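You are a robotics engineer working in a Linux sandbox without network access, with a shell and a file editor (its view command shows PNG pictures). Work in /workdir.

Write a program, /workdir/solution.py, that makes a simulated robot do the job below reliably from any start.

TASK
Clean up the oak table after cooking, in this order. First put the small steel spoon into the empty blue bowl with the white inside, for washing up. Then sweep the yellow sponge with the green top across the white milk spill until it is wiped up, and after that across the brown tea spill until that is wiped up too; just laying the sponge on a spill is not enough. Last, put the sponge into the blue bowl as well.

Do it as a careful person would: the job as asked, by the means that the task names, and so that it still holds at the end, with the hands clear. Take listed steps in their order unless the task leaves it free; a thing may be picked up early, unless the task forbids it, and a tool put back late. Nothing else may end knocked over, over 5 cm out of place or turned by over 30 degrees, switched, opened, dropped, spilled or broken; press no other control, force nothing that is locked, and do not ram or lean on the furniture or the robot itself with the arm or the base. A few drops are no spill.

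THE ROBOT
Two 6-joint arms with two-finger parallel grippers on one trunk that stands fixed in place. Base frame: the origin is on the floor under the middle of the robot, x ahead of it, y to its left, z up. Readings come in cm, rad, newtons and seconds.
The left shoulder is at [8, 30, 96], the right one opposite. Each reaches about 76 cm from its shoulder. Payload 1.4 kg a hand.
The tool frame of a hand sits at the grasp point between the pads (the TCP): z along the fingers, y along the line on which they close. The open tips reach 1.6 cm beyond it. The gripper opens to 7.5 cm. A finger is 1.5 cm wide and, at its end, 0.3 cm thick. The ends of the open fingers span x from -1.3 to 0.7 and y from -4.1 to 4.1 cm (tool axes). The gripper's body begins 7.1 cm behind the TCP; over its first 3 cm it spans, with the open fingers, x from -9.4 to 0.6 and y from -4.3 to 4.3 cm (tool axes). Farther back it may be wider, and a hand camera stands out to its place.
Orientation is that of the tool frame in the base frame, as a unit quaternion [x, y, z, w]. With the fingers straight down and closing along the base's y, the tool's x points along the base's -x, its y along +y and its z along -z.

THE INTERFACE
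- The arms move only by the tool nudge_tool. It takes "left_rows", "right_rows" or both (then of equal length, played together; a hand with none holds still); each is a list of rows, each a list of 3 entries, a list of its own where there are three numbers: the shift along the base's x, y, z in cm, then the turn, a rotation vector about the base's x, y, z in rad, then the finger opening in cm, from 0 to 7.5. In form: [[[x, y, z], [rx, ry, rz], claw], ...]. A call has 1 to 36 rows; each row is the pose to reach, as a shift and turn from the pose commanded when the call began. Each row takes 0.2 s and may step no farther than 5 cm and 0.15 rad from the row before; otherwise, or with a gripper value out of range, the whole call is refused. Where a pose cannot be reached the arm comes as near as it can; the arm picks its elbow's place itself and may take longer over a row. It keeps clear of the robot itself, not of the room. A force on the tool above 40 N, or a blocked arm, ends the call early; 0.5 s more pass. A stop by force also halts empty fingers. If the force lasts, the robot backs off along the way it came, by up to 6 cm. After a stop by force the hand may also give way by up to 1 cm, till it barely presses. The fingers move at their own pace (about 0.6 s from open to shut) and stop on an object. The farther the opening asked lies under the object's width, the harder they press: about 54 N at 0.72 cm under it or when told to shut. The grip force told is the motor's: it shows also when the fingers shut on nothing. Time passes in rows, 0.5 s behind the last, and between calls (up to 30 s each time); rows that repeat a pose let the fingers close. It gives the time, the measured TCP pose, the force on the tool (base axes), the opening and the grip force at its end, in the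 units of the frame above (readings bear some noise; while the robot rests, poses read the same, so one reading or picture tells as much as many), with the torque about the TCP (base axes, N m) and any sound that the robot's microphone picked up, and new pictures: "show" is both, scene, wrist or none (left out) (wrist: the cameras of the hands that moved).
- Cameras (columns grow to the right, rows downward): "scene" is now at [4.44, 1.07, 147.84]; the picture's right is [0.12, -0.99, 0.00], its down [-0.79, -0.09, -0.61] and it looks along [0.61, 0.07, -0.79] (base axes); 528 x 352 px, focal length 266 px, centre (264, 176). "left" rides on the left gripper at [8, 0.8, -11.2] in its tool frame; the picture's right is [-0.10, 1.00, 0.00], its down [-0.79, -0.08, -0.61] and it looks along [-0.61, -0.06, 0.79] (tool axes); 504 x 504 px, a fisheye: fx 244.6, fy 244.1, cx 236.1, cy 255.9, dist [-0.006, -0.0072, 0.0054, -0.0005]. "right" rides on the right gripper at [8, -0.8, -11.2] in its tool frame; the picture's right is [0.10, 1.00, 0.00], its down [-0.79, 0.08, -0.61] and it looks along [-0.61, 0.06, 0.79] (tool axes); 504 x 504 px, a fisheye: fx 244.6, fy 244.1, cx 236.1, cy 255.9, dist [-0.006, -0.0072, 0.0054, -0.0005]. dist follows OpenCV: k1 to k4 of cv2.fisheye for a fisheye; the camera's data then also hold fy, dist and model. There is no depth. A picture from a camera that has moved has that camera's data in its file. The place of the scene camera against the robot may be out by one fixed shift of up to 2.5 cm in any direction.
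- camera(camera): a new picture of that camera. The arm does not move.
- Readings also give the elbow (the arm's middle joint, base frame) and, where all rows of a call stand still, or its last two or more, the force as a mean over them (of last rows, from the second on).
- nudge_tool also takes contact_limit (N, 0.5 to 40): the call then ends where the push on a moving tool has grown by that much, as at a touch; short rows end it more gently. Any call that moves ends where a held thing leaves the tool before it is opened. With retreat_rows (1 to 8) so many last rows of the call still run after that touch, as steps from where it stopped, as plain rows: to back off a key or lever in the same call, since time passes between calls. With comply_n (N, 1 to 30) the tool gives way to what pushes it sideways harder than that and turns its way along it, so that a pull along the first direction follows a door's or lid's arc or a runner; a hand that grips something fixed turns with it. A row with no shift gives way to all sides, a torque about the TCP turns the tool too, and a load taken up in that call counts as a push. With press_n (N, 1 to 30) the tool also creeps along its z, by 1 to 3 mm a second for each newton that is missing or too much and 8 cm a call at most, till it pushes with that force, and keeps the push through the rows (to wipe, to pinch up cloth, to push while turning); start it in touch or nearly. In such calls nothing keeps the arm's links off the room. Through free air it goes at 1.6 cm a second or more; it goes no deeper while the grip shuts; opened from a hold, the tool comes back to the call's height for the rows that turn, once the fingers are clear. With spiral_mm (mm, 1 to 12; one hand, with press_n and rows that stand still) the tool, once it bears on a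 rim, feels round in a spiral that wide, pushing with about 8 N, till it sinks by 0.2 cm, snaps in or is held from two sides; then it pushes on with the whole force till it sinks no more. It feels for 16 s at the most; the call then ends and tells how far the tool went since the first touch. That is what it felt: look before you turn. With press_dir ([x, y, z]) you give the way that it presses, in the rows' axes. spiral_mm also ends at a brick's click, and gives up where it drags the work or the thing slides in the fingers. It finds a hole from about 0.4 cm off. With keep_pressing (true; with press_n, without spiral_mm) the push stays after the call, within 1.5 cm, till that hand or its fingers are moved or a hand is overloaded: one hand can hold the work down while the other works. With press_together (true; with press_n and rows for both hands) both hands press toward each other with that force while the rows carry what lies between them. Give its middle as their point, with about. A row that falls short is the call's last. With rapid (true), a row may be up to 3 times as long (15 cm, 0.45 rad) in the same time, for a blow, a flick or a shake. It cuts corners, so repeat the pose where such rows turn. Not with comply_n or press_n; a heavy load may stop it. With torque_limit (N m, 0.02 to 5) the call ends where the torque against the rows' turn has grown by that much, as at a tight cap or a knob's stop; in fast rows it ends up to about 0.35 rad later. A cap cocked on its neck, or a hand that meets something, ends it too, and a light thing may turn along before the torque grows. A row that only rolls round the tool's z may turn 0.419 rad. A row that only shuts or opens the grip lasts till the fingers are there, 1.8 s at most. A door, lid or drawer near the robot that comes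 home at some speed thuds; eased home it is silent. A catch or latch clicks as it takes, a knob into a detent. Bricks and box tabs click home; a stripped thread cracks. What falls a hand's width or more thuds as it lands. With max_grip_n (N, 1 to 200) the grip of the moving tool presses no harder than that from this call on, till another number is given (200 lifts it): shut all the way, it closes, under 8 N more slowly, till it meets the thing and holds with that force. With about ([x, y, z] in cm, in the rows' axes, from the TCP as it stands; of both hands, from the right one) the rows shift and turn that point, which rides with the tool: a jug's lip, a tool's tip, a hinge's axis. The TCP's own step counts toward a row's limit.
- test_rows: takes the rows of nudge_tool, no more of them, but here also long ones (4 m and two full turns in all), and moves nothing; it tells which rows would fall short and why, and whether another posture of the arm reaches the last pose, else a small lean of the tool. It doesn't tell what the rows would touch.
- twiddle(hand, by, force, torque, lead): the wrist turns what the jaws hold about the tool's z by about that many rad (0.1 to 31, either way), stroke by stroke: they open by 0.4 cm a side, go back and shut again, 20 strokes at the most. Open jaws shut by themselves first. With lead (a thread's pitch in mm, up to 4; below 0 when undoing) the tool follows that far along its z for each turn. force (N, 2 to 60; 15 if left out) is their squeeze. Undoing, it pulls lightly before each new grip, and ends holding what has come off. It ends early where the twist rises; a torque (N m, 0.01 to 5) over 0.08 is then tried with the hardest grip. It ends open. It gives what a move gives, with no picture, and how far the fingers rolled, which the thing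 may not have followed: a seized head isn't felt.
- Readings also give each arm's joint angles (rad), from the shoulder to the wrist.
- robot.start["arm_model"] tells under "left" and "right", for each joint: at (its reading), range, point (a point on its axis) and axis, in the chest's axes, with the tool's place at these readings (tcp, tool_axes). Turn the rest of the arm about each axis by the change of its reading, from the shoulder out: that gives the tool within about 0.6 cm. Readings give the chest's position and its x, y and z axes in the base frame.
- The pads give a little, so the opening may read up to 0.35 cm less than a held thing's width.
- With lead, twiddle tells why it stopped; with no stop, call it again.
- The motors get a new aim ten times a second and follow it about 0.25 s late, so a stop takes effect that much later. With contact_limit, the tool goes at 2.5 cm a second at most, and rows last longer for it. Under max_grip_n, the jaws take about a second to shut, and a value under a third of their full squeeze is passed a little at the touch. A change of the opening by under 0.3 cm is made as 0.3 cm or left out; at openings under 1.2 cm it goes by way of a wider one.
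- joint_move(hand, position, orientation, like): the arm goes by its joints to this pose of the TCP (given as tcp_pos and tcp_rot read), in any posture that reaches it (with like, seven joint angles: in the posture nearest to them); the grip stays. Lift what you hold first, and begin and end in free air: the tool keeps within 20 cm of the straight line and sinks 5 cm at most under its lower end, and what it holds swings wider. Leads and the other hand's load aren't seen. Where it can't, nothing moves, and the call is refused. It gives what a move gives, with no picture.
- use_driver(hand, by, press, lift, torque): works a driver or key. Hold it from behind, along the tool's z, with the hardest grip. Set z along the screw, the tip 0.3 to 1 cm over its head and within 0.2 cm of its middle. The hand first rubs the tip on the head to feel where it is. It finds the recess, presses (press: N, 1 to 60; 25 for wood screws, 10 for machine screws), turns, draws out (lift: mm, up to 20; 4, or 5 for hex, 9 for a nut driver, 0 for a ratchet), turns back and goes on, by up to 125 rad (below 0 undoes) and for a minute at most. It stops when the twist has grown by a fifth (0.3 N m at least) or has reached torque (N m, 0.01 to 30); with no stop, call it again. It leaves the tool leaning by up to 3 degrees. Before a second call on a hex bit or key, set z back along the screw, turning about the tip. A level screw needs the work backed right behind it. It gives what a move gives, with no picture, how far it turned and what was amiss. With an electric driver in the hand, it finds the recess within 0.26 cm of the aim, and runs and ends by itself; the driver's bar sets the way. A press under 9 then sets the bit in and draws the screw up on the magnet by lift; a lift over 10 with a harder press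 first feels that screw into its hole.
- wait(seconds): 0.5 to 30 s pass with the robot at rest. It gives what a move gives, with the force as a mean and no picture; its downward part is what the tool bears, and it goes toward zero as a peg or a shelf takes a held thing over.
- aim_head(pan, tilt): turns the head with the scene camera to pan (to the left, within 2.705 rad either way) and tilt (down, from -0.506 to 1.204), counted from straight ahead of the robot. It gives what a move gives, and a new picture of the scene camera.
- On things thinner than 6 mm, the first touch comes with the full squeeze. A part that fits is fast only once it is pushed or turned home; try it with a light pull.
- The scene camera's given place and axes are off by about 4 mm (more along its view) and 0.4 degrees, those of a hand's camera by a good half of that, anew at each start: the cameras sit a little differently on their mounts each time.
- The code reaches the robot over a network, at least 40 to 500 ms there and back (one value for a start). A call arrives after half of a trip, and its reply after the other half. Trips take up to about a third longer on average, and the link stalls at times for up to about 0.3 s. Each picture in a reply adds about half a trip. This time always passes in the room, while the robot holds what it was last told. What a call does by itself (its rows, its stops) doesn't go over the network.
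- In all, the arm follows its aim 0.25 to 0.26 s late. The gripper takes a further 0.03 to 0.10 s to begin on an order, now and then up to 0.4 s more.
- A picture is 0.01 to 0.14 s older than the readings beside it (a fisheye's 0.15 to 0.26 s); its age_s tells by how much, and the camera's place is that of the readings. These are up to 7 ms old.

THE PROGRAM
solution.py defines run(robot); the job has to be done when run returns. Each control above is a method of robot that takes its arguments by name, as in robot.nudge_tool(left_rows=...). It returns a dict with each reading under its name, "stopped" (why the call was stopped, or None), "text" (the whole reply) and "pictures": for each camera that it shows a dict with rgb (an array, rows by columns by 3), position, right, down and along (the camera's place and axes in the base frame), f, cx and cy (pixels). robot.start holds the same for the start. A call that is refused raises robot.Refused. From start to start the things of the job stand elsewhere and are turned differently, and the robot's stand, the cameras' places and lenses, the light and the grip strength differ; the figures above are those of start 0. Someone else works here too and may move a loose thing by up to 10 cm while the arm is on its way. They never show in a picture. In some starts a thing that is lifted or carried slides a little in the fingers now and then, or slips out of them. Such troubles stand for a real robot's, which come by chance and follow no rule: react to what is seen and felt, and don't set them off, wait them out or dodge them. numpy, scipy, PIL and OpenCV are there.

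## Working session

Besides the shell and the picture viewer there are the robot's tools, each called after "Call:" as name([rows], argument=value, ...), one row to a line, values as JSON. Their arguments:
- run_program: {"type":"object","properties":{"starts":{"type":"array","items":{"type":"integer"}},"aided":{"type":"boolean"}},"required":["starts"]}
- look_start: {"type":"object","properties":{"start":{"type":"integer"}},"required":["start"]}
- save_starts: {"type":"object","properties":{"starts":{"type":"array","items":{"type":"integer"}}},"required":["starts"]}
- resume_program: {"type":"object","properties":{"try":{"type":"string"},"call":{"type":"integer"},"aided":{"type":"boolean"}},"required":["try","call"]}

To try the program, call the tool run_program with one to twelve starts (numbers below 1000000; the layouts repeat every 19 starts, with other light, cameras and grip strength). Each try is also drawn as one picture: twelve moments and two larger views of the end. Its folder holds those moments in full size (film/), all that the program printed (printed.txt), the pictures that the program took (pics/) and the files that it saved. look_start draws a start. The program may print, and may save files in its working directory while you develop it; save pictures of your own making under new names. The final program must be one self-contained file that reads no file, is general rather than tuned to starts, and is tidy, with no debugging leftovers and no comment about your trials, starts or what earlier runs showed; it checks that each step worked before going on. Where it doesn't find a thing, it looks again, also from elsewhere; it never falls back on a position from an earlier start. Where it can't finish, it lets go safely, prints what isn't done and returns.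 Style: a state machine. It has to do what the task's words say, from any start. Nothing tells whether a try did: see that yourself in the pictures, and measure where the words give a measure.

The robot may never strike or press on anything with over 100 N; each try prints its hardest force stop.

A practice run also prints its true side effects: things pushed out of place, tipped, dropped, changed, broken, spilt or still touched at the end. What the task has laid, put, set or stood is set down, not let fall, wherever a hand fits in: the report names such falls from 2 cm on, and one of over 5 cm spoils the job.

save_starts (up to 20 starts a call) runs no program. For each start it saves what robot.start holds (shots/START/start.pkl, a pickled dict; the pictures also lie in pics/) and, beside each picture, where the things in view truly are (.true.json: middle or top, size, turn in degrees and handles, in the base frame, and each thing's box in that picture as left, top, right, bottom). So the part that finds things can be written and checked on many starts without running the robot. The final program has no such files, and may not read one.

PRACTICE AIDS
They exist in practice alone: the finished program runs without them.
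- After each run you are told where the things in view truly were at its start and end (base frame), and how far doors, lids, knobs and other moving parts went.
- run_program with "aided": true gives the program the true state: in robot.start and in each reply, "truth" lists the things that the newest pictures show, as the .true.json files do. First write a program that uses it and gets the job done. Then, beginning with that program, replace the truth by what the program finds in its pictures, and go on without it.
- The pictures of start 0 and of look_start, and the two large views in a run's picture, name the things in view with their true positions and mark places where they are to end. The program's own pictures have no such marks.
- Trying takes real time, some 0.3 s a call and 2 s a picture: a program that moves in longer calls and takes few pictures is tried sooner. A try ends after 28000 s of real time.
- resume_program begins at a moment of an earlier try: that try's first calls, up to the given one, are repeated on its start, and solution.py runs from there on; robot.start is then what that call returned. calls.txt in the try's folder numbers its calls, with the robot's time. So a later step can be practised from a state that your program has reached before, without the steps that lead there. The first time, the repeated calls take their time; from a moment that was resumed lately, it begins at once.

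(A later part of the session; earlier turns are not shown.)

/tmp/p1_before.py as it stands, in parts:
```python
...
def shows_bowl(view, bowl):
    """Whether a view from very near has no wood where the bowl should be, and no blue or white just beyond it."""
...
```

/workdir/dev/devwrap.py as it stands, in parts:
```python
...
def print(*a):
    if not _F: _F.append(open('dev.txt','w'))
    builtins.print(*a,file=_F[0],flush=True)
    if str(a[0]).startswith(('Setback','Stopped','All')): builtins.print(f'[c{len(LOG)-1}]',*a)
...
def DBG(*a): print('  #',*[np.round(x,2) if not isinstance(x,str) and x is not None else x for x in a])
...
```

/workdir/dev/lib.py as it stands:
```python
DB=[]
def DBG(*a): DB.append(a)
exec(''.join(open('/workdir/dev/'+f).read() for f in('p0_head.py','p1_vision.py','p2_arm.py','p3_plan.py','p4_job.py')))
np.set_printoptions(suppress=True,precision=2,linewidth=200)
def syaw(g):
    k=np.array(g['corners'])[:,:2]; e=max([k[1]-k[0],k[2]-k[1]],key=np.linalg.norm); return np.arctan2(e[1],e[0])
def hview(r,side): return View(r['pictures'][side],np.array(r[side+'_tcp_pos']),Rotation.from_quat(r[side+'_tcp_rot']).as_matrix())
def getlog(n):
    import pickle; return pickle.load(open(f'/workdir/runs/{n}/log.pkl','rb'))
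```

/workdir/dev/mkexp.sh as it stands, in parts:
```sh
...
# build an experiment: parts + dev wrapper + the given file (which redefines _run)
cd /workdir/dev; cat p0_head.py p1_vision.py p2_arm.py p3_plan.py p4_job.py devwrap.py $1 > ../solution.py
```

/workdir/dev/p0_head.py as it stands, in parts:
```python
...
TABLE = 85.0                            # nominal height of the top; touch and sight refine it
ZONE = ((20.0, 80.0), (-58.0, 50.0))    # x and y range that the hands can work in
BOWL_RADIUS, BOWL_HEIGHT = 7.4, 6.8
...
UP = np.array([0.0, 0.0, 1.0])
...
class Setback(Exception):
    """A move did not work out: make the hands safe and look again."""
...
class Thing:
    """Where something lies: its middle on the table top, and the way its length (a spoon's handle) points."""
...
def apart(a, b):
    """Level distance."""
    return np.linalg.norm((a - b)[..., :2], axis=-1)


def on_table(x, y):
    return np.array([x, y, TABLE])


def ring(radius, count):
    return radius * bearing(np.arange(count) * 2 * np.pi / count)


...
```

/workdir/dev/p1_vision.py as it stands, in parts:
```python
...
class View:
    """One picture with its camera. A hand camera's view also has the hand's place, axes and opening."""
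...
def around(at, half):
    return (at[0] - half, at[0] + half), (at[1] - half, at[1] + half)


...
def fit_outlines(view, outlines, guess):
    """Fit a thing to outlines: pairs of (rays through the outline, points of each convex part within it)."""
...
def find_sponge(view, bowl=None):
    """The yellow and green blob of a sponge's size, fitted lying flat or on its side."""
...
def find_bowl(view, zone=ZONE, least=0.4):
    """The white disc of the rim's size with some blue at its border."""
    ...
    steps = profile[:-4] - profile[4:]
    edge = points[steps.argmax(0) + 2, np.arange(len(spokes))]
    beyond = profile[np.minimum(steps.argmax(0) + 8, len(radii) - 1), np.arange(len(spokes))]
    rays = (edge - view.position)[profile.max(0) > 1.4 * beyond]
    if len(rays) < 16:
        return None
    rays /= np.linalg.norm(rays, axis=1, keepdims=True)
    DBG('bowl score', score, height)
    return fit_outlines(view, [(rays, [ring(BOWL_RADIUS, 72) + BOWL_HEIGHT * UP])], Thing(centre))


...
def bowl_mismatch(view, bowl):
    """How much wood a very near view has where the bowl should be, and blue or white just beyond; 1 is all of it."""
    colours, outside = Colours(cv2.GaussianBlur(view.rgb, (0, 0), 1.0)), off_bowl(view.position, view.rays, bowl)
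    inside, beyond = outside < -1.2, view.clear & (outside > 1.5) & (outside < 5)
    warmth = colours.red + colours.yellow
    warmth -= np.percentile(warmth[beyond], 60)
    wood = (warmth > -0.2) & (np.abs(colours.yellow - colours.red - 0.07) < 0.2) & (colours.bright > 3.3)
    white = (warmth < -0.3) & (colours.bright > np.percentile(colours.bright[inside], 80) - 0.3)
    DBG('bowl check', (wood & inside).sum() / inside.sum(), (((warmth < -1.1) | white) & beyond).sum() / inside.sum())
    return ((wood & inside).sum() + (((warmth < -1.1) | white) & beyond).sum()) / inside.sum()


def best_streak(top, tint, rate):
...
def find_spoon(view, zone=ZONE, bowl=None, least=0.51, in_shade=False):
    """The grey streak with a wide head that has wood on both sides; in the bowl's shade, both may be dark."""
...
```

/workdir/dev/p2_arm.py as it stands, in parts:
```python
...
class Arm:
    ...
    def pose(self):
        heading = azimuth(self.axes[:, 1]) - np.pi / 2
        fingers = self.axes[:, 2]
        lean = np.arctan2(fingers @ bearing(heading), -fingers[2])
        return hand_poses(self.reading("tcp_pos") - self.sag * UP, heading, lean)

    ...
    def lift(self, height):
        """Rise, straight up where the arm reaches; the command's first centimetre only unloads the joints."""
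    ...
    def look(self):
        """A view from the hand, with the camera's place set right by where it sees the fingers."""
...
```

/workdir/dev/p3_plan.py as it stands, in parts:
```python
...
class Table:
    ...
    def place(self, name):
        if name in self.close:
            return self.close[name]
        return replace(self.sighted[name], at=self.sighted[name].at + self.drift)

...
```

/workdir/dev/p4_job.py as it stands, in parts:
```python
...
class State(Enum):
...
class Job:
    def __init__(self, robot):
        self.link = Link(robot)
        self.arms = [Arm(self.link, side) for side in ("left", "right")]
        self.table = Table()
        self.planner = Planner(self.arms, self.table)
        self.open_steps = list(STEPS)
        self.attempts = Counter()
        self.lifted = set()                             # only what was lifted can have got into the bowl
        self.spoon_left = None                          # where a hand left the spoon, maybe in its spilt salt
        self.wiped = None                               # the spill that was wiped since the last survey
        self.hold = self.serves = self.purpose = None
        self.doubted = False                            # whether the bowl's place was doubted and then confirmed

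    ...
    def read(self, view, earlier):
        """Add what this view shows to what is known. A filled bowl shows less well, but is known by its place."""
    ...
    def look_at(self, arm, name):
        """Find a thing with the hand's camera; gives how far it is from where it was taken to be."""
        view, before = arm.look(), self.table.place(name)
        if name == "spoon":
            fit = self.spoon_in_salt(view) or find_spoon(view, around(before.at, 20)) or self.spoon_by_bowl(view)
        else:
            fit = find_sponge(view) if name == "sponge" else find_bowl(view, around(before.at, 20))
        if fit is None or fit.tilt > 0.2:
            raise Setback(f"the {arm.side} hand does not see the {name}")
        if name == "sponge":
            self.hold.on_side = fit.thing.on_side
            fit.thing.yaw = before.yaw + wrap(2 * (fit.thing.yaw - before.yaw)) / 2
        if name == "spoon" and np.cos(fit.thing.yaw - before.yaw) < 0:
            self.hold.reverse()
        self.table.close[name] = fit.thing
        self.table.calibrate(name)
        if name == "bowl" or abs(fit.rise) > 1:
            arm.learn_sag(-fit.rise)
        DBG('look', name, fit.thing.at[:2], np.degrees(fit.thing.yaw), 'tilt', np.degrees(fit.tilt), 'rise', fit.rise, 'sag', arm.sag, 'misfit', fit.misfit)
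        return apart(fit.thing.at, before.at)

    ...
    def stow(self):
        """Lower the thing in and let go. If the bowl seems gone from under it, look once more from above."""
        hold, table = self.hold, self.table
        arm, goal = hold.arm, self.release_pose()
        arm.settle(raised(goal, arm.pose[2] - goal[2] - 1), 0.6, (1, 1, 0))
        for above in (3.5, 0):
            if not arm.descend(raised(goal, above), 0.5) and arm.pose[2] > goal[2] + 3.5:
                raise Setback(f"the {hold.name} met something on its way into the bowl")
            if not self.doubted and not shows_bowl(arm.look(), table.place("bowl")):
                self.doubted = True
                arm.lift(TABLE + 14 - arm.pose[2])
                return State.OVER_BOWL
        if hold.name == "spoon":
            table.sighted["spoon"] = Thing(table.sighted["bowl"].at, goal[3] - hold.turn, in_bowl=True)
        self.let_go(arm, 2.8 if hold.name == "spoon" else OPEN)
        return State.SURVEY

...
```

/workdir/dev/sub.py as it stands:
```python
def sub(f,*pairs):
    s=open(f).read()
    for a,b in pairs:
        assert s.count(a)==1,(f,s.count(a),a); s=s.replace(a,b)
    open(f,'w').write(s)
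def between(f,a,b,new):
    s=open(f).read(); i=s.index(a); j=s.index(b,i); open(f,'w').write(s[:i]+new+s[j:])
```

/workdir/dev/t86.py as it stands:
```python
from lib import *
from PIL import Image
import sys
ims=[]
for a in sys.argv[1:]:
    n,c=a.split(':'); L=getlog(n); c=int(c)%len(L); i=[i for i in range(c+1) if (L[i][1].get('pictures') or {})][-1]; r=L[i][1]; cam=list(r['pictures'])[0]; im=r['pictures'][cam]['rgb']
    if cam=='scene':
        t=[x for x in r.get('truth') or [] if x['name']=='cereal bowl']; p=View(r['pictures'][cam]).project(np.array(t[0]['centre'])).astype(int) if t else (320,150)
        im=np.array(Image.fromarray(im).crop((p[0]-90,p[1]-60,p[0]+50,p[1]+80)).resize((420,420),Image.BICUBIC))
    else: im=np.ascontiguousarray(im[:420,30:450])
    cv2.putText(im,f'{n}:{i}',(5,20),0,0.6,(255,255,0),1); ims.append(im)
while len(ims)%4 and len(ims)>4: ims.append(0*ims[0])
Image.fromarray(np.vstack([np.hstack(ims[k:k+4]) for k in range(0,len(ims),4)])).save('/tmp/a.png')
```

```bash
cd /workdir/dev; cat > /tmp/e.py <<'E'
exec(open('sub.py').read())
sub('p1_vision.py',('''    return fit_outlines(view, [(rays, [ring(BOWL_RADIUS, 72) + BOWL_HEIGHT * UP])], Thing(centre))
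''','''    fit = fit_outlines(view, [(rays, [ring(BOWL_RADIUS, 72) + BOWL_HEIGHT * UP])], Thing(centre))
    return fit if fit.misfit < 5 else None
'''),
('''    white = (warmth < -0.3) & (colours.bright > np.percentile(colours.bright[inside], 80) - 0.3)
    DBG('bowl check', (wood & inside).sum() / inside.sum(), (((warmth < -1.1) | white) & beyond).sum() / inside.sum())
    return ((wood & inside).sum() + (((warmth < -1.1) | white) & beyond).sum()) / inside.sum()
''','''    white = (warmth < -0.3) & (colours.bright > np.percentile(colours.bright[inside], 80) - 0.3)
    blue = warmth < -1.1
    DBG('bowl check', (wood & inside).sum() / inside.sum(), ((blue | white) & beyond).sum() / inside.sum())
    return (wood & inside | (blue | white) & beyond).sum() / inside.sum()
'''))
sub('p4_job.py',('''            if not self.doubted and not shows_bowl(arm.look(), table.place("bowl")):
                self.doubted = True
                arm.lift(TABLE + 14 - arm.pose[2])
                return State.OVER_BOWL
''','''            if bowl_mismatch(arm.look(), table.place("bowl")) > (0.35 if self.doubted else 0.17):
                arm.lift(TABLE + 14 - arm.pose[2])
                if self.doubted:
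                    raise Setback(f"the bowl is not under the {hold.name}")
                self.doubted = True
                return State.OVER_BOWL
'''),
('''        if fit is None or fit.tilt > 0.2:
''','''        if fit is None or fit.tilt > 0.2 or apart(fit.thing.at, self.table.sighted[name].at + self.table.drift) > 14:
'''),
('''# whether the bowl's place was doubted and then confirmed''','''# whether the bowl's place was doubted once already'''))
E
python /tmp/e.py; ls t*.py | tr '\n' ' '; grep -l "find_sponge" t*.py | tail -5; grep -l find_bowl t*.py | tr '\n' ' '
```

```text
t1.py t10.py t100.py t101.py t102.py t103.py t104.py t105.py t11.py t12.py t13.py t14.py t15.py t16.py t17.py t18.py t19.py t2.py t20.py t21.py t22.py t23.py t24.py t3.py t30.py t31.py t32.py t33.py t34.py t35.py t36.py t37.py t38.py t39.py t4.py t40.py t41.py t42.py t43.py t44.py t45.py t46.py t47.py t48.py t49.py t5.py t50.py t51.py t52.py t53.py t54.py t55.py t56.py t57.py t58.py t59.py t6.py t60.py t61.py t62.py t63.py t64.py t65.py t66.py t67.py t68.py t69.py t7.py t70.py t71.py t72.py t73.py t74.py t75.py t76.py t77.py t78.py t79.py t8.py t80.py t81.py t82.py t83.py t84.py t85.py t86.py t87.py t88.py t9.py t90.py t91.py t92.py t93.py t94.py t95.py t96.py t97.py t98.py t99.py th.py tp.py tv.py t35.py
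t42.py
t49.py
t52.py
th.py
t102.py t11.py t13.py t16.py t22.py t24.py t34.py t35.py t42.py t43.py t49.py t59.py t73.py t82.py t87.py t93.py th.py tv.py 
```

```bash
cd /workdir/dev; cat > reg.py <<'E'
# regression of the finders on logged views with truth: python reg.py [scene|hand]
from lib import *
import glob,sys,re
from multiprocessing import Pool
cv2.setNumThreads(1)
TN={'spoon':'steel spice spoon','sponge':'sponge','bowl':'cereal bowl'}
def run_one(d):
    n=d.split('/')[-1]; out=[]
    try: L=getlog(n); txt=open(d+'/dev.txt').read()
    except Exception: return out
    T={}; looks={int(m[1]):m[2] for m in re.finditer(r'look c(\d+) (\w+) moved',txt)}; k=0; touched=False
    for i,(tag,r) in enumerate(L):
        for t in r.get('truth') or []: T[t['name']]=t
        P=r.get('pictures') or {}; touched|=tag=='grip'
        if not T or len(P)!=1: continue
        at=lambda name: on_table(*T[TN[name]]['centre'][:2])
        if 'scene' in P and sys.argv[1]=='scene':
            k+=1
            if k>6: continue
            v=View(P['scene']); DB.clear(); f=find_bowl(v,ZONE,0.65); strict=f is not None; f=f or find_bowl(v,around(at('bowl'),11))
            out.append((n,i,'bowl',99 if f is None else apart(f.thing.at,at('bowl')),f.misfit if f else 0,DB[-1][1] if f else 0))
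        elif tag=='pick' and sys.argv[1]=='hand' and i in looks:
            cam=list(P)[0]; R=[x for _,x in L[:i+1] if cam+'_tcp_pos' in x][-1]; name=looks[i]
            if name=='spoon' and touched: continue
            v=View(P[cam],np.array(R[cam+'_tcp_pos']),Rotation.from_quat(R[cam+'_tcp_rot']).as_matrix(),R[cam+'_opening'])
            f=find_sponge(v) if name=='sponge' else find_spoon(v,around(at(name),20))
            old=re.search(r'look c%d \w+ moved \S+ err \[ *(\S+) +(\S+?) *\]'%i,txt)
            out.append((n,i,name,99 if f is None else apart(f.thing.at,at(name)),f.misfit if f else 0,np.hypot(float(old[1]),float(old[2])) if old else 0))
    return out
ds=[d for d in sorted(glob.glob('/workdir/runs/0*')) if d.split('/')[-1][:3] in sys.argv[2].split(',')]
R=sum(Pool(2).map(run_one,ds,1),[])
for name in TN:
    a=np.array([r[3:] for r in R if r[2]==name])
    if len(a): print(name,len(a),*[np.percentile(a[:,k],[0,5,50,95,99,100]) for k in range(3)])
for r in R:
    if r[3]>4 or r[4]>2.5 or sys.argv[1]=='hand' and r[3]>r[5]+0.8: print(r[:3],np.round(r[3:],2))
E
OMP_NUM_THREADS=1 timeout 570 python reg.py scene 033,034,037,042,044,057
```

```text
bowl 280 [0.33 0.85 1.8  2.62 3.07 3.3 ] [0.17 0.2  0.26 0.36 0.42 0.5 ] [0.65 0.81 0.99 0.99 0.99 0.99]
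```

```bash
cd /workdir/dev; OMP_NUM_THREADS=1 timeout 570 python reg.py hand 033,034,037,042,044,054,055,056,057
```

```text
spoon 197 [ 0.07  0.23  0.57  2.41 99.   99.  ] [0.   0.52 0.75 1.19 1.47 1.69] [0.04 0.14 0.54 2.08 2.74 4.79]
sponge 290 [0.03 0.13 0.53 1.94 2.89 3.07] [0.36 0.4  0.58 1.06 1.36 1.88] [0.04 0.11 0.48 1.82 2.57 3.05]
('037_start227', 5, 'spoon') [4.78 1.14 4.79]
('042_start207', 4, 'spoon') [99.    0.    0.33]
('042_start207', 9, 'spoon') [99.    0.    0.36]
('042_start207', 13, 'spoon') [99.    0.    1.16]
('042_start207', 17, 'spoon') [99.    0.    1.16]
```

```bash
cd /workdir; for s in 223 245; do echo == $s; grep -E "seen spoon|hold |Setback|Stopped|look c|DROP|handle score|STATE (survey|rake|grip)" runs/057_start$s/dev.txt | cut -c1-110 | awk '/DROP/{p=1} p' | awk '/handle score/{printf "%s ", $4; next} {print}' | head -36; done; cd dev;  OMP_NUM_THREADS=1 python t86.py 057_start223:20 057_start223:34 057_start223:53 057_start223:139 057_start245:41 057_start245:46 057_start245:56 057_start245:67
```

```text
== 223
  DROP at row 11 of 16
Setback: the spoon was dropped by the harness.
STATE survey call 18 spoon
0.6 0.6 0.58 0.58 0.6 0.59 0.55 0.57 0.57 0.59 0.63 0.39 0.52 0.33 0.63 0.68   seen spoon [ 69.34 -28.22] 154   err [18.84 -3.02] z85.6
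  hold spoon right turn 3.1 lean 45 along 2.3 skew -0.3 Hold False
0.54 Setback: the right hand does not see the spoon.
STATE survey call 34 spoon
0.56 0.58 0.59 0.59 0.6 0.58 0.56 0.55 0.55 0.59 0.62 0.31 0.54 0.33 0.62 0.72   seen spoon [ 68.18 -43.62] 193   err [ 17.68 -18.42] z85.6
  hold spoon right turn 3.1 lean 45 along 2.3 skew 0.0 Hold True
0.46 Setback: the right hand does not see the spoon.
STATE survey call 55 spoon
0.56 0.56 0.59 0.55 0.59 0.6 0.58 0.55 0.6 0.58 0.62 0.33 0.53 0.31 0.62 0.72   seen spoon [ 68.07 -43.55] 195   err [ 17.57 -18.35] z85.6
  hold spoon right turn 3.1 lean 45 along 2.3 skew 0.0 Hold True
0.48 Setback: the right hand does not see the spoon.
STATE survey call 72 spoon
0.57 0.57 0.57 0.56 0.58 0.59 0.56 0.57 0.57 0.58 0.62 0.29 0.51 0.32 0.65   seen spoon [ 70.44 -32.89] 113   err [19.94 -7.69] z85.6
  hold spoon right turn 3.8 lean 45 along 6.2 skew 0.0 Rake False
0.56 Setback: the right hand does not see the spoon.
STATE survey call 89 spoon
0.56 0.6 0.59 0.55 0.59 0.59 0.56 0.59 0.57 0.61 0.61 0.32 0.53 0.32 0.64 0.71   seen spoon [ 68.15 -43.82] 193   err [ 17.65 -18.62] z85.6
  hold spoon right turn 3.1 lean 45 along 2.3 skew 0.0 Hold True
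0.49 Setback: the right hand does not see the spoon.
STATE survey call 107 spoon
0.56 0.58 0.56 0.56 0.6 0.58 0.55 0.6 0.57 0.55 0.62 0.29 0.52 0.33 0.66   seen spoon [ 70.32 -33.71] 107   err [19.82 -8.51] z85.6
  hold spoon right turn 3.8 lean 45 along 6.2 skew 0.0 Rake False
0.53 Setback: the right hand does not see the spoon.
STATE survey call 123 spoon
0.56 0.63 0.59 0.56 0.6 0.58 0.55 0.58 0.63 0.58 0.64 0.36 0.53 0.33 0.63 0.71   seen spoon [ 67.26 -44.01] 190   err [ 16.76 -18.81] z85.6
  hold spoon right turn 3.1 lean 45 along 2.3 skew 0.0 Hold True
0.46   look c139 spoon moved 29.7 err [38.8  -1.17] z85.6
Setback: the spoon no longer lies well for this hold.
STATE survey call 139 spoon
0.57 0.57 0.59 0.57 0.59 0.58 0.55 0.58 0.57 0.58 0.6 0.25 0.51 0.32 0.65 0.71 Stopped, since there were too many attempts to put the spoon into the bowl. Not done: put the spoon into the b
== 245
  DROP at row 3 of 8
Setback: the spoon was dropped by the harness.
STATE survey call 19 spoon
0.83   seen spoon [ 62.5 -10.6] -1   err [2.  0.4] z85.6
  hold spoon right turn 0.0 lean 45 along 2.3 skew 0.0 Hold False
1.14   look c23 spoon moved 1.1 err [0.73 0.19] z85.6
1.14   look c27 spoon moved 0.3 err [1.05 0.3 ] z85.6
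STATE grip call 28 spoon
STATE survey call 41 spoon
0.57 0.73   seen spoon [ 55.98 -12.24] -1   err [ 6.68 -2.04] z85.6
  hold spoon right turn 0.0 lean 25 along 2.3 skew 0.0 Hold False
0.64 Setback: the right hand does not see the spoon.
STATE survey call 48 spoon
0.56 0.75   seen spoon [ 55.88 -12.44] 0   err [ 6.58 -2.24] z85.6
  hold spoon right turn 0.0 lean 25 along 2.3 skew 0.0 Hold False
0.67   look c53 spoon moved 1.4 err [ 6.29 -2.13] z85.6
0.59 Setback: the right hand does not see the spoon.
STATE survey call 58 spoon
0.57 0.75   seen spoon [ 55.48 -12.44] 0   err [ 6.18 -2.24] z85.6
  hold spoon right turn 0.0 lean 35 along 2.3 skew 0.0 Hold False
0.68   look c62 spoon moved 1.4 err [ 6.62 -2.14] z85.6
0.65 Setback: the right hand does not see the spoon.
STATE survey call 69 spoon
0.58 0.75   seen spoon [ 51.58 -10.24] 0   err [ 2.28 -0.04] z85.6
  hold spoon right turn 0.0 lean 20 along 2.3 skew 0.0 Hold True
0.73   look c74 spoon moved 0.7 err [1.12 0.4 ] z85.6
0.8   look c77 spoon moved 0.1 err [0.99 0.42] z85.6
STATE grip call 78 spoon
Setback: the spoon slipped out of the right hand.
STATE survey call 86 spoon
0.57 0.78   seen spoon [ 53.5  -10.44] -2   err [2.3  0.06] z85.6
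  hold spoon right turn 0.0 lean 20 along 2.3 skew 0.0 Hold True
0.7   look c91 spoon moved 0.3 err [1.1  0.38] z85.6
0.75   look c95 spoon moved 0.2 err [0.94 0.46] z85.6
STATE grip call 96 spoon
  look c104 bowl moved 0.5 err [0.49 0.26] z88.4
```

View /tmp/a.png

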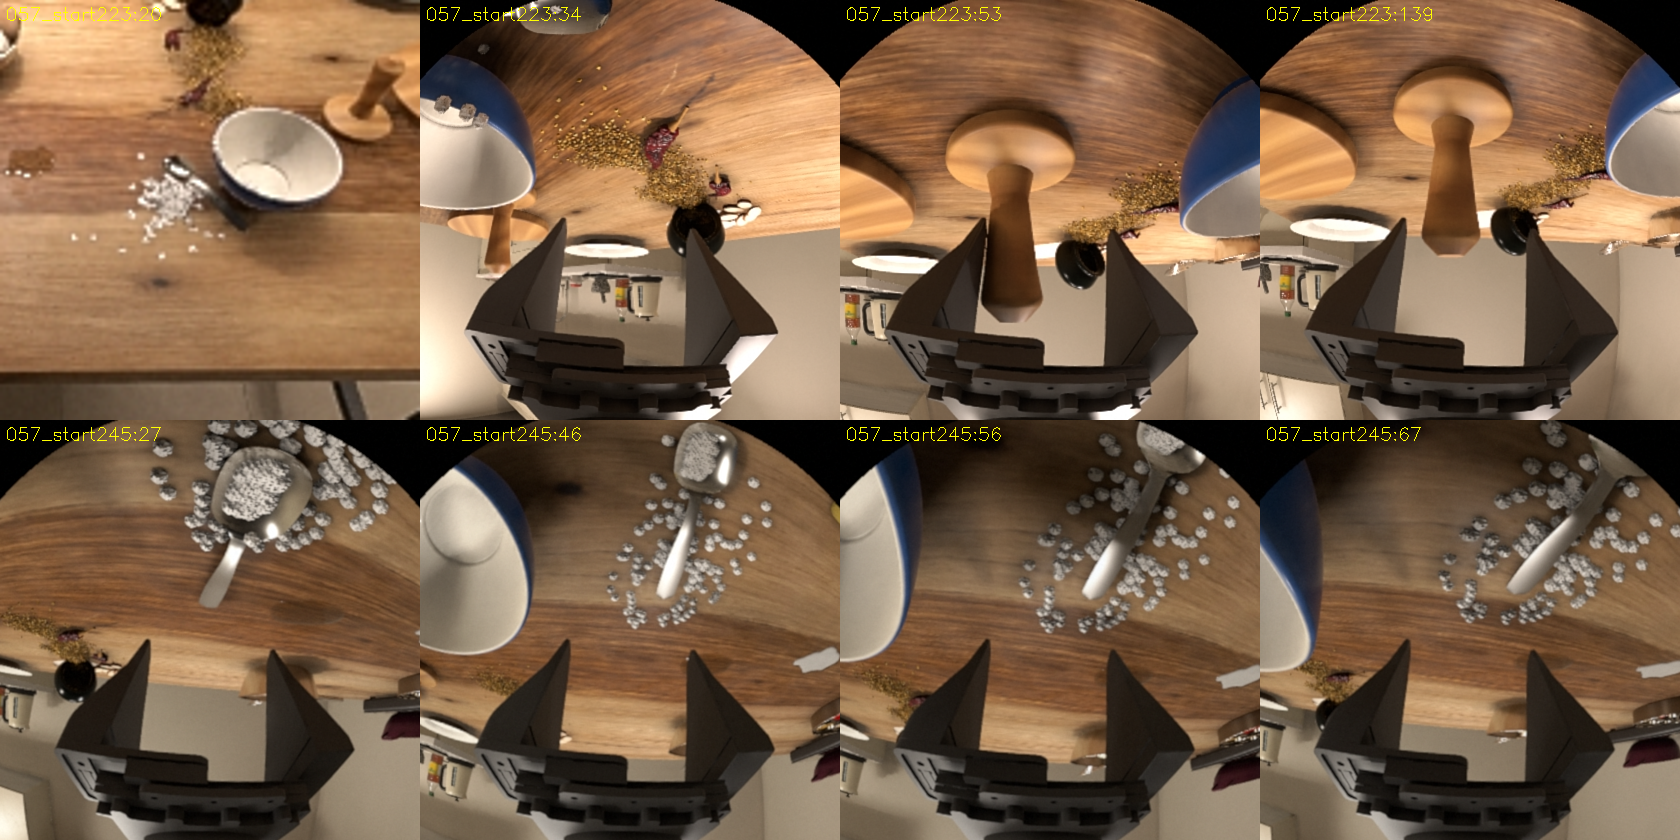

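```bash
cd /workdir/dev; ls; wc -l p0_head.py p1_vision.py p2_arm.py p3_plan.py p4_job.py; cat build.sh; cat mkexp.sh
```

```text
bset.py
build.sh
common.py
devwrap.py
ds.py
e.py
ends.py
ev.py
exp1.py
exp2.py
exp3.py
exp4.py
exp5.py
explib.py
fe.py
final_v2.txt
final_v3.txt
gt.pkl
h1.py
h2.py
hands.pkl
kin.py
lib.py
mc.py
mc2.py
mkexp.sh
mkset.py
mont.py
p0_head.py
p1_vision.py
p2_arm.py
p3_plan.py
p4_job.py
pics.py
reg.py
sp.py
spills.pkl
spv.py
sset.py
sub.py
t1.py
t10.py
t100.py
t101.py
t102.py
t103.py
t104.py
t105.py
t11.py
t12.py
t13.py
t14.py
t15.py
t16.py
t17.py
t18.py
t19.py
t2.py
t20.py
t21.py
t22.py
t23.py
t24.py
t3.py
t30.py
t31.py
t32.py
t33.py
t34.py
t35.py
t36.py
t37.py
t38.py
t39.py
t4.py
t40.py
t41.py
t42.py
t43.py
t44.py
t45.py
t46.py
t47.py
t48.py
t49.py
t5.py
t50.py
t51.py
t52.py
t53.py
t54.py
t55.py
t56.py
t57.py
t58.py
t59.py
t6.py
t60.py
t61.py
t62.py
t63.py
t64.py
t65.py
t66.py
t67.py
t68.py
t69.py
t7.py
t70.py
t71.py
t72.py
t73.py
t74.py
t75.py
t76.py
t77.py
t78.py
t79.py
t8.py
t80.py
t81.py
t82.py
t83.py
t84.py
t85.py
t86.py
t87.py
t88.py
t9.py
t90.py
t91.py
t92.py
t93.py
t94.py
t95.py
t96.py
t97.py
t98.py
t99.py
th.py
tp.py
tv.py
wiped.pkl
x1.py
x2.py
x3.py
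  127 p0_head.py
  469 p1_vision.py
  357 p2_arm.py
  203 p3_plan.py
  410 p4_job.py
 1566 total
#!/bin/bash
cd /workdir/dev
if [ "$1" = final ]; then cat p0_head.py p1_vision.py p2_arm.py p3_plan.py p4_job.py | grep -v '^ *DBG(' > ../solution.py
else cat p0_head.py p1_vision.py p2_arm.py p3_plan.py p4_job.py devwrap.py > ../solution.py; fi
python3 -m pyflakes ../solution.py 2>/dev/null; python3 -m py_compile ../solution.py && wc -l ../solution.py; rm -rf ../__pycache__
#!/bin/bash
# build an experiment: parts + dev wrapper + the given file (which redefines _run)
cd /workdir/dev; cat p0_head.py p1_vision.py p2_arm.py p3_plan.py p4_job.py devwrap.py $1 > ../solution.py
```

```bash
cd /workdir/dev; cat p4_job.py
```

```text
# ---------------------------------------------------------------- the job

class State(Enum):
    SURVEY = auto()
    PICK = auto()
    GRIP = auto()
    RAKE = auto()
    OVER_BOWL = auto()
    STOW = auto()
    WIPE = auto()
    SET_DOWN = auto()
    RECOVER = auto()
    DONE = auto()


class Job:
    def __init__(self, robot):
        self.link = Link(robot)
        self.arms = [Arm(self.link, side) for side in ("left", "right")]
        self.table = Table()
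        self.planner = Planner(self.arms, self.table)
        self.open_steps = list(STEPS)
        self.attempts = Counter()
        self.lifted = set()                             # only what was lifted can have got into the bowl
        self.spoon_left = None                          # where a hand left the spoon, maybe in its spilt salt
        self.wiped = None                               # the spill that was wiped since the last survey
        self.hold = self.serves = self.purpose = None
        self.doubted = False                            # whether the bowl's place was doubted once already

    def run(self):
        handlers = {State.SURVEY: self.survey, State.PICK: self.pick, State.GRIP: self.grip, State.RAKE: self.rake,
                    State.OVER_BOWL: self.over_bowl, State.STOW: self.stow, State.WIPE: self.wipe,
                    State.SET_DOWN: self.set_down, State.RECOVER: self.recover}
        state = State.SURVEY
        try:
            while state is not State.DONE:
                try:
                    state = handlers[state]()
                except (Setback, *FAILED_FITS) as setback:
                    print(f"Setback: {setback}.")
                    self.count("setbacks", 14)
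                    state = State.RECOVER
            print("All is done.")
        except Stuck as stuck:
            self.give_up()
            print(f"Stopped, since {stuck}. Not done: {'; '.join(STEPS[step] for step in self.open_steps)}.")

    def count(self, what, limit):
        self.attempts[what] += 1
        if self.attempts[what] > limit:
            raise Stuck(f"there were too many {what}")

    # SURVEY

    def survey(self):
        """Look at the table, tick off what is done, and choose the hold for the next step."""
        self.park()
        table = self.table
        if self.purpose == "spoon" and self.hold and self.hold.last_pose is not None:
            self.spoon_left = self.hold.whereabouts()
            self.spoon_left.at -= table.drift
        earlier, table.sighted, table.close, table.top = table.sighted, {}, {}, None
        for view in self.views():
            self.read(view, earlier)
            if not self.missing():
                break
        self.park()
        for name in self.missing():
            if name not in SPILLS or name == self.open_steps[0]:
                raise Stuck(f"the {name} cannot be found")
        self.doubted = False
        if not self.open_steps:
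            return State.DONE
        if self.purpose != self.open_steps[0]:
            self.planner.failed.clear()
        self.purpose = self.open_steps[0]
        self.count(f"attempts to {STEPS[self.purpose]}", 8)
        self.hold, self.serves = self.planner.choose(tool_for(self.purpose), self.purpose)
        return State.PICK

    def park(self):
        for arm in self.arms:
            arm.park()

    def views(self):
        """Views of the table: from the head at several angles, then from each hand."""
        for pan, tilt in HEAD_POSES:
            yield View(self.link.call("aim_head", pan=pan, tilt=tilt)["pictures"]["scene"])
        for arm in self.arms:
            for x, inward in ((38, 15), (48, 28)):
                at = np.array([x, arm.base[1] - np.sign(arm.base[1]) * inward, TABLE + 22])
                arm.travel(hand_poses(at, azimuth(at - arm.base), 0.35))
                view = arm.look()
                view.position, view.tcp = view.position - self.table.drift, view.tcp - self.table.drift
                yield view
            self.park()

    def read(self, view, earlier):
        """Add what this view shows to what is known. A filled bowl shows less well, but is known by its place."""
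        table, sighted = self.table, self.table.sighted
        top = TopView(view, TABLE)
        if table.top is None:
            table.top, table.edge = top, find_front_edge(top)
            if self.wiped is not None:
                self.wiped.check(top)
                self.wiped = None
        if "bowl" not in sighted:
            fit = find_bowl(view, ZONE, 0.65) or "bowl" in earlier and find_bowl(view, around(earlier["bowl"].at, 11))
            if not fit:
                return
            sighted["bowl"] = fit.thing
            self.look_into_bowl(view, "spoon" in earlier and earlier["spoon"].in_bowl)
        bowl = sighted["bowl"]
        if "sponge" not in sighted and (fit := find_sponge(view, bowl if "sponge" in self.lifted else None)):
            sighted["sponge"] = fit.thing
        if "spoon" not in sighted and (spoon := self.sight_spoon(view, bowl, earlier.get("spoon", bowl).yaw)):
            sighted["spoon"] = spoon
        if "spoon" in sighted and "sponge" in sighted:
            taken = [(thing.at, 10 if name == "bowl" else 6) for name, thing in sighted.items()]
            for name in self.missing():
                if spill := find_spill(table.top, name, taken) or find_spill(top, name, taken):
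                    table.spills[name] = spill
        self.open_steps = [step for step in STEPS if not self.is_done(step)]

    def look_into_bowl(self, view, spoon_expected):
        """Note whether the bowl no longer looks empty. If the spoon went elsewhere, some salt may still be in it."""
        table, shades = self.table, bowl_shades(view, self.table.sighted["bowl"])
        if not self.lifted:
            table.empty_bowl = shades
        table.filled = np.mean(np.abs(shades - table.empty_bowl) > 0.12) > (0.05 if spoon_expected else 0.11)
        DBG('changed', np.mean(np.abs(shades - table.empty_bowl) > 0.12))

    def sight_spoon(self, view, bowl, yaw):
        """The spoon on the table or else, if the bowl is filled, in that with the given yaw."""
        table, left = self.table, self.spoon_left
        fit = left and find_handle(view, ZONE, bowl, 0.7 if table.filled else 0.65)
        if left and not fit and not table.filled:
            fit = find_handle(view, around(left.at, 20), bowl, expected=left)
        if fit and table.inside_edge(fit.thing.at) > -1:
            return fit.thing
        if table.filled:
            return Thing(bowl.at, yaw, in_bowl=True)
        fit = find_spoon(view, ZONE, bowl, 0.63)
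        if fit is None or apart(fit.thing.at, bowl.at) < BOWL_RADIUS + 6:
            fit = find_spoon(view, around(bowl.at, 22), bowl, 0.6, in_shade=True) or fit
        return fit and fit.thing

    def is_done(self, step):
        if step in SPILLS:
            return step in self.table.spills and self.table.spills[step].gone
        return step in self.table.sighted and self.table.sighted[step].in_bowl

    def missing(self):
        known = {*self.table.sighted, *self.table.spills}
        return [name for name in ("bowl", *STEPS) if name not in known]

    # PICK

    def pick(self):
        """Centre the hand just above the thing, by its own camera."""
        hold, arm = self.hold, self.hold.arm
        arm.opening = OPEN
        arm.travel(self.viewpoint(4), self.table.obstacles())
        for _ in range(3):
            if self.look_at(arm, hold.name) < 3.5:
                break
            arm.travel(self.viewpoint(4), self.table.obstacles(), arm.pose[2])
        arm.descend(self.viewpoint(), 0.8)
        if self.look_at(arm, hold.name) > 2.5:
            raise Setback(f"the {hold.name} has moved")
        if hold.spread < OPEN:
            arm.set_fingers(hold.spread)
        arm.settle(self.viewpoint(), 0.3, (0.3, 1, 0.2), tries=4)
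        return State.RAKE if isinstance(hold, Rake) else State.GRIP

    def viewpoint(self, back=0.0):
        """The lowest pose over the thing where the fingers and the camera clear it and all that stands near."""
        hold = self.hold
        tall = 1.5 if hold.name == "spoon" else SPONGE_WIDTH if hold.on_side else SPONGE_HEIGHT
        poses = self.grasp_pose(TIPS + 1.2 + tall + np.arange(0, 10, 0.25))
        free = room(poses, self.table.obstacles(hold.name), hand_balls(hold.arm.opening)) > 2
        free &= poses[:, 2] + tool_axes(poses)[:, 2] @ CAMERA_BALLS[1, :3] > TABLE + 8.5
        pose = poses[free.argmax()]
        return pose + hand_poses(back * (UP - np.sin(pose[4]) * bearing(pose[3])), 0.0, 0.0)

    def grasp_pose(self, height):
        """The pose to take hold at, with the TCP this high over the table."""
        hold, thing = self.hold, self.table.place(self.hold.name)
        if self.planner.approach_ease(hold) < HOPELESS - 0.1:
            raise Setback(f"the {hold.name} no longer lies well for this hold")
        return raised(hold.grasp(thing.at, thing.yaw), height - hold.height)

    def look_at(self, arm, name):
        """Find a thing with the hand's camera; gives how far it is from where it was taken to be."""
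        view, before = arm.look(), self.table.place(name)
        if name == "spoon":
            fit = self.spoon_in_salt(view) or find_spoon(view, around(before.at, 20)) or self.spoon_by_bowl(view)
        else:
            fit = find_sponge(view) if name == "sponge" else find_bowl(view, around(before.at, 20))
        if fit is None or fit.tilt > 0.2 or apart(fit.thing.at, self.table.sighted[name].at + self.table.drift) > 14:
            raise Setback(f"the {arm.side} hand does not see the {name}")
        if name == "sponge":
            self.hold.on_side = fit.thing.on_side
            fit.thing.yaw = before.yaw + wrap(2 * (fit.thing.yaw - before.yaw)) / 2
        if name == "spoon" and np.cos(fit.thing.yaw - before.yaw) < 0:
            self.hold.reverse()
        self.table.close[name] = fit.thing
        self.table.calibrate(name)
        if name == "bowl" or abs(fit.rise) > 1:
            arm.learn_sag(-fit.rise)
        DBG('look', name, fit.thing.at[:2], np.degrees(fit.thing.yaw), 'tilt', np.degrees(fit.tilt), 'rise', fit.rise, 'sag', arm.sag, 'misfit', fit.misfit)
        return apart(fit.thing.at, before.at)

    def spoon_in_salt(self, view):
        """A spoon that was touched before, by its handle. That tells its line well, but less where along it it lies."""
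        table = self.table
        expected = Thing(table.sighted["spoon"].at + table.drift, table.place("spoon").yaw)
        fit = find_handle(view, around(expected.at, 18), expected=expected) if self.spoon_left else None
        if fit:
            way = bearing(fit.thing.yaw)
            short = (expected.at - fit.thing.at) @ way
            fit.thing.at = fit.thing.at + (0.5 * short * way if abs(short) < 5 else 0)
        return fit

    def spoon_by_bowl(self, view):
        """The spoon in the bowl's shade or, where the bowl hides it, as the survey saw it beside the bowl."""
        sighted, close = self.table.sighted, self.table.close
        if "bowl" not in close:
            fit = find_bowl(view, around(self.table.place("bowl").at, 10), 0.55)
            if fit is None:
                return None
            close["bowl"] = fit.thing
        spoon = replace(sighted["spoon"], at=close["bowl"].at + sighted["spoon"].at - sighted["bowl"].at)
        if off_bowl(view.position, spoon.at - view.position, close["bowl"]) < 0.5:
            return Fit(spoon)
        return find_spoon(view, around(spoon.at, 20), close["bowl"], in_shade=True)

    # GRIP

    def grip(self):
        """Feel for the table, close the fingers and lift. They close gently on the spoon, which holds salt."""
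        hold, arm, table = self.hold, self.hold.arm, self.table
        as_sighted = self.go_down()[:3] + table.sighted[hold.name].at - table.place(hold.name).at
        if hold.name == "spoon" and table.inside_edge(as_sighted) < 5:
            arm.keep_off_brink(np.array([-1, table.edge[1], 0]))
            arm.touch_down(3)
            arm.set_fingers(hold.width + 1.1, GENTLE_GRIP)
        arm.touch_down(3)
        arm.learn_sag(arm.pose[2] - TABLE - TIPS)
        if hold.name == "spoon":
            arm.set_fingers(0.0, GENTLE_GRIP)
            arm.set_fingers(0.0, FULL_GRIP if hold.along > 0 else 15)
        else:
            arm.lift(0.25)
            arm.set_fingers(0.0, SPONGE_GRIP)
        if not hold.is_firm():
            arm.lift(1.5)
            raise Setback(f"the {arm.side} hand missed the {hold.name}")
        arm.hold = hold
        self.lifted.add(hold.name)
        arm.step_aside(table.obstacles(hold.name))
        arm.lift(CARRY)
        if not self.serves:
            return State.SET_DOWN
        return State.WIPE if self.purpose in SPILLS else State.OVER_BOWL

    def go_down(self):
        """Bring the finger tips to just above the table beside the thing; gives that pose."""
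        arm, goal = self.hold.arm, self.grasp_pose(TIPS + 1.2)
        self.hold.last_pose = goal
        if not arm.descend(goal, 0.4):
            raise Setback(f"the {arm.side} hand met something beside the {self.hold.name}")
        return goal

    # RAKE

    def rake(self):
        """Pull the spoon's handle to where it can be gripped."""
        hold, arm = self.hold, self.hold.arm
        away = bearing(self.table.place("spoon").yaw + hold.pull)
        self.go_down()
        arm.touch_down(2)
        arm.follow(arm.within_reach(raised(arm.pose + hand_poses(6.5 * away, 0.0, 0.0), 0.3)), 0.5, rest=3)
        self.let_go(arm, hold.spread)
        return State.SURVEY

    # OVER_BOWL

    def over_bowl(self):
        """Carry the thing level to above the bowl, and find that with the hand's camera."""
        hold, table = self.hold, self.table
        self.count("looks for the bowl", 16)
        goal = self.release_pose()
        above = raised(goal, TABLE + 14 - goal[2])
        hold.arm.travel(hand_poses(above[:3], above[3], hold.lean), table.obstacles(hold.name))
        if abs(above[4] - hold.lean) > 0.05:
            hold.arm.follow(hold.arm.within_reach(above), 1.0)
        if self.look_at(hold.arm, "bowl") > 3:
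            self.doubted = False
            return State.OVER_BOWL
        return State.STOW

    def release_pose(self):
        plan = self.planner.stow(self.hold)
        if plan.ease < HOPELESS:
            raise Setback("the bowl is out of reach with this hold")
        return plan.poses

    # STOW

    def stow(self):
        """Lower the thing in and let go. If the bowl seems gone from under it, look once more from above."""
        hold, table = self.hold, self.table
        arm, goal = hold.arm, self.release_pose()
        arm.settle(raised(goal, arm.pose[2] - goal[2] - 1), 0.6, (1, 1, 0))
        for above in (3.5, 0):
            if not arm.descend(raised(goal, above), 0.5) and arm.pose[2] > goal[2] + 3.5:
                raise Setback(f"the {hold.name} met something on its way into the bowl")
            if bowl_mismatch(arm.look(), table.place("bowl")) > (0.35 if self.doubted else 0.17):
                arm.lift(TABLE + 14 - arm.pose[2])
                if self.doubted:
                    raise Setback(f"the bowl is not under the {hold.name}")
                self.doubted = True
                return State.OVER_BOWL
        if hold.name == "spoon":
            table.sighted["spoon"] = Thing(table.sighted["bowl"].at, goal[3] - hold.turn, in_bowl=True)
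        self.let_go(arm, 2.8 if hold.name == "spoon" else OPEN)
        return State.SURVEY

    def let_go(self, arm, opening):
        """Open the fingers, higher up if they jam, and draw them slowly straight up."""
        arm.hold = None
        for _ in range(3):
            arm.set_fingers(opening)
            if arm.reading("opening") > opening - 0.7:
                break
            arm.set_fingers(max(0.0, float(arm.reading("opening")) - 1))
            arm.lift(2)
        arm.follow(arm.within_reach(raised(arm.pose, np.linspace(0, 6, 7))), 1.2)

    # WIPE

    def wipe(self):
        """Press the sponge on the table beside the spill and sweep it to and fro, in three lanes."""
        hold, arm = self.hold, self.hold.arm
        ends = self.planner.wipe(hold, self.purpose).poses
        forward = hand_poses(bearing(ends[0, 3]), 0.0, 0.0)
        self.wiped = self.table.spills[self.purpose]
        for shift, way in zip(LANES, (1, -1, 1)):
            lane = arm.within_reach(np.linspace(*ends[::way], 15) + shift * forward)
            start = lane[1]
            arm.travel(raised(start, CARRY), self.table.obstacles("sponge"))
            arm.descend(raised(start, 0.8), 0.7)
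            arm.touch_down(WIPE_FORCE)
            stroke = np.vstack([lane[2:], lane[-1], lane[::-1], lane[0]])
            arm.play([[(pose[:3] - start[:3]).tolist(), [0, 0, 0], arm.opening] for pose in stroke],
                     press_n=WIPE_FORCE, press_dir=[0, 0, -1])
            arm.lift(CARRY)
        self.purpose = next(step for step in self.open_steps[1:] if step not in self.missing())
        return State.SET_DOWN

    # SET_DOWN

    def set_down(self):
        """Lay the held thing on a free place, turned to suit what it is needed for next."""
        hold, arm = self.hold, self.hold.arm
        goal = self.planner.rest(hold, self.purpose)
        arm.travel(raised(goal, CARRY), self.table.obstacles(hold.name))
        arm.descend(raised(goal, 0.8), 1.0)
        arm.touch_down(2)
        self.let_go(arm, hold.spread)
        return State.SURVEY

    # RECOVER

    def recover(self):
        """Free the hands after a setback."""
        if self.hold is not None:
            self.planner.failed.append(self.hold)
        for arm in self.arms:
            if arm.hold is not None:
                arm.lift(max(0.5, TABLE + arm.hold.height + CARRY - arm.pose[2]))
                return State.SET_DOWN
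            if arm.pose[2] < TABLE + 10:
                self.let_go(arm, max(arm.opening, self.hold.spread if self.hold else OPEN))
        return State.SURVEY

    def give_up(self):
        """Put down what is held and take the hands away, as far as that can still be done."""
        with suppress(Setback, *FAILED_FITS):
            if self.recover() is State.SET_DOWN:
                self.set_down()
        for arm in self.arms:
            if arm.hold is not None:
                with suppress(Setback):
                    arm.play(arm.stay(30), press_n=3, press_dir=[0, 0, -1])
                with suppress(Setback):
                    self.let_go(arm, arm.hold.spread)
        with suppress(Setback):
            self.park()


def tool_for(step):
    return "spoon" if step == "spoon" else "sponge"


def run(robot):
    Job(robot).run()
```

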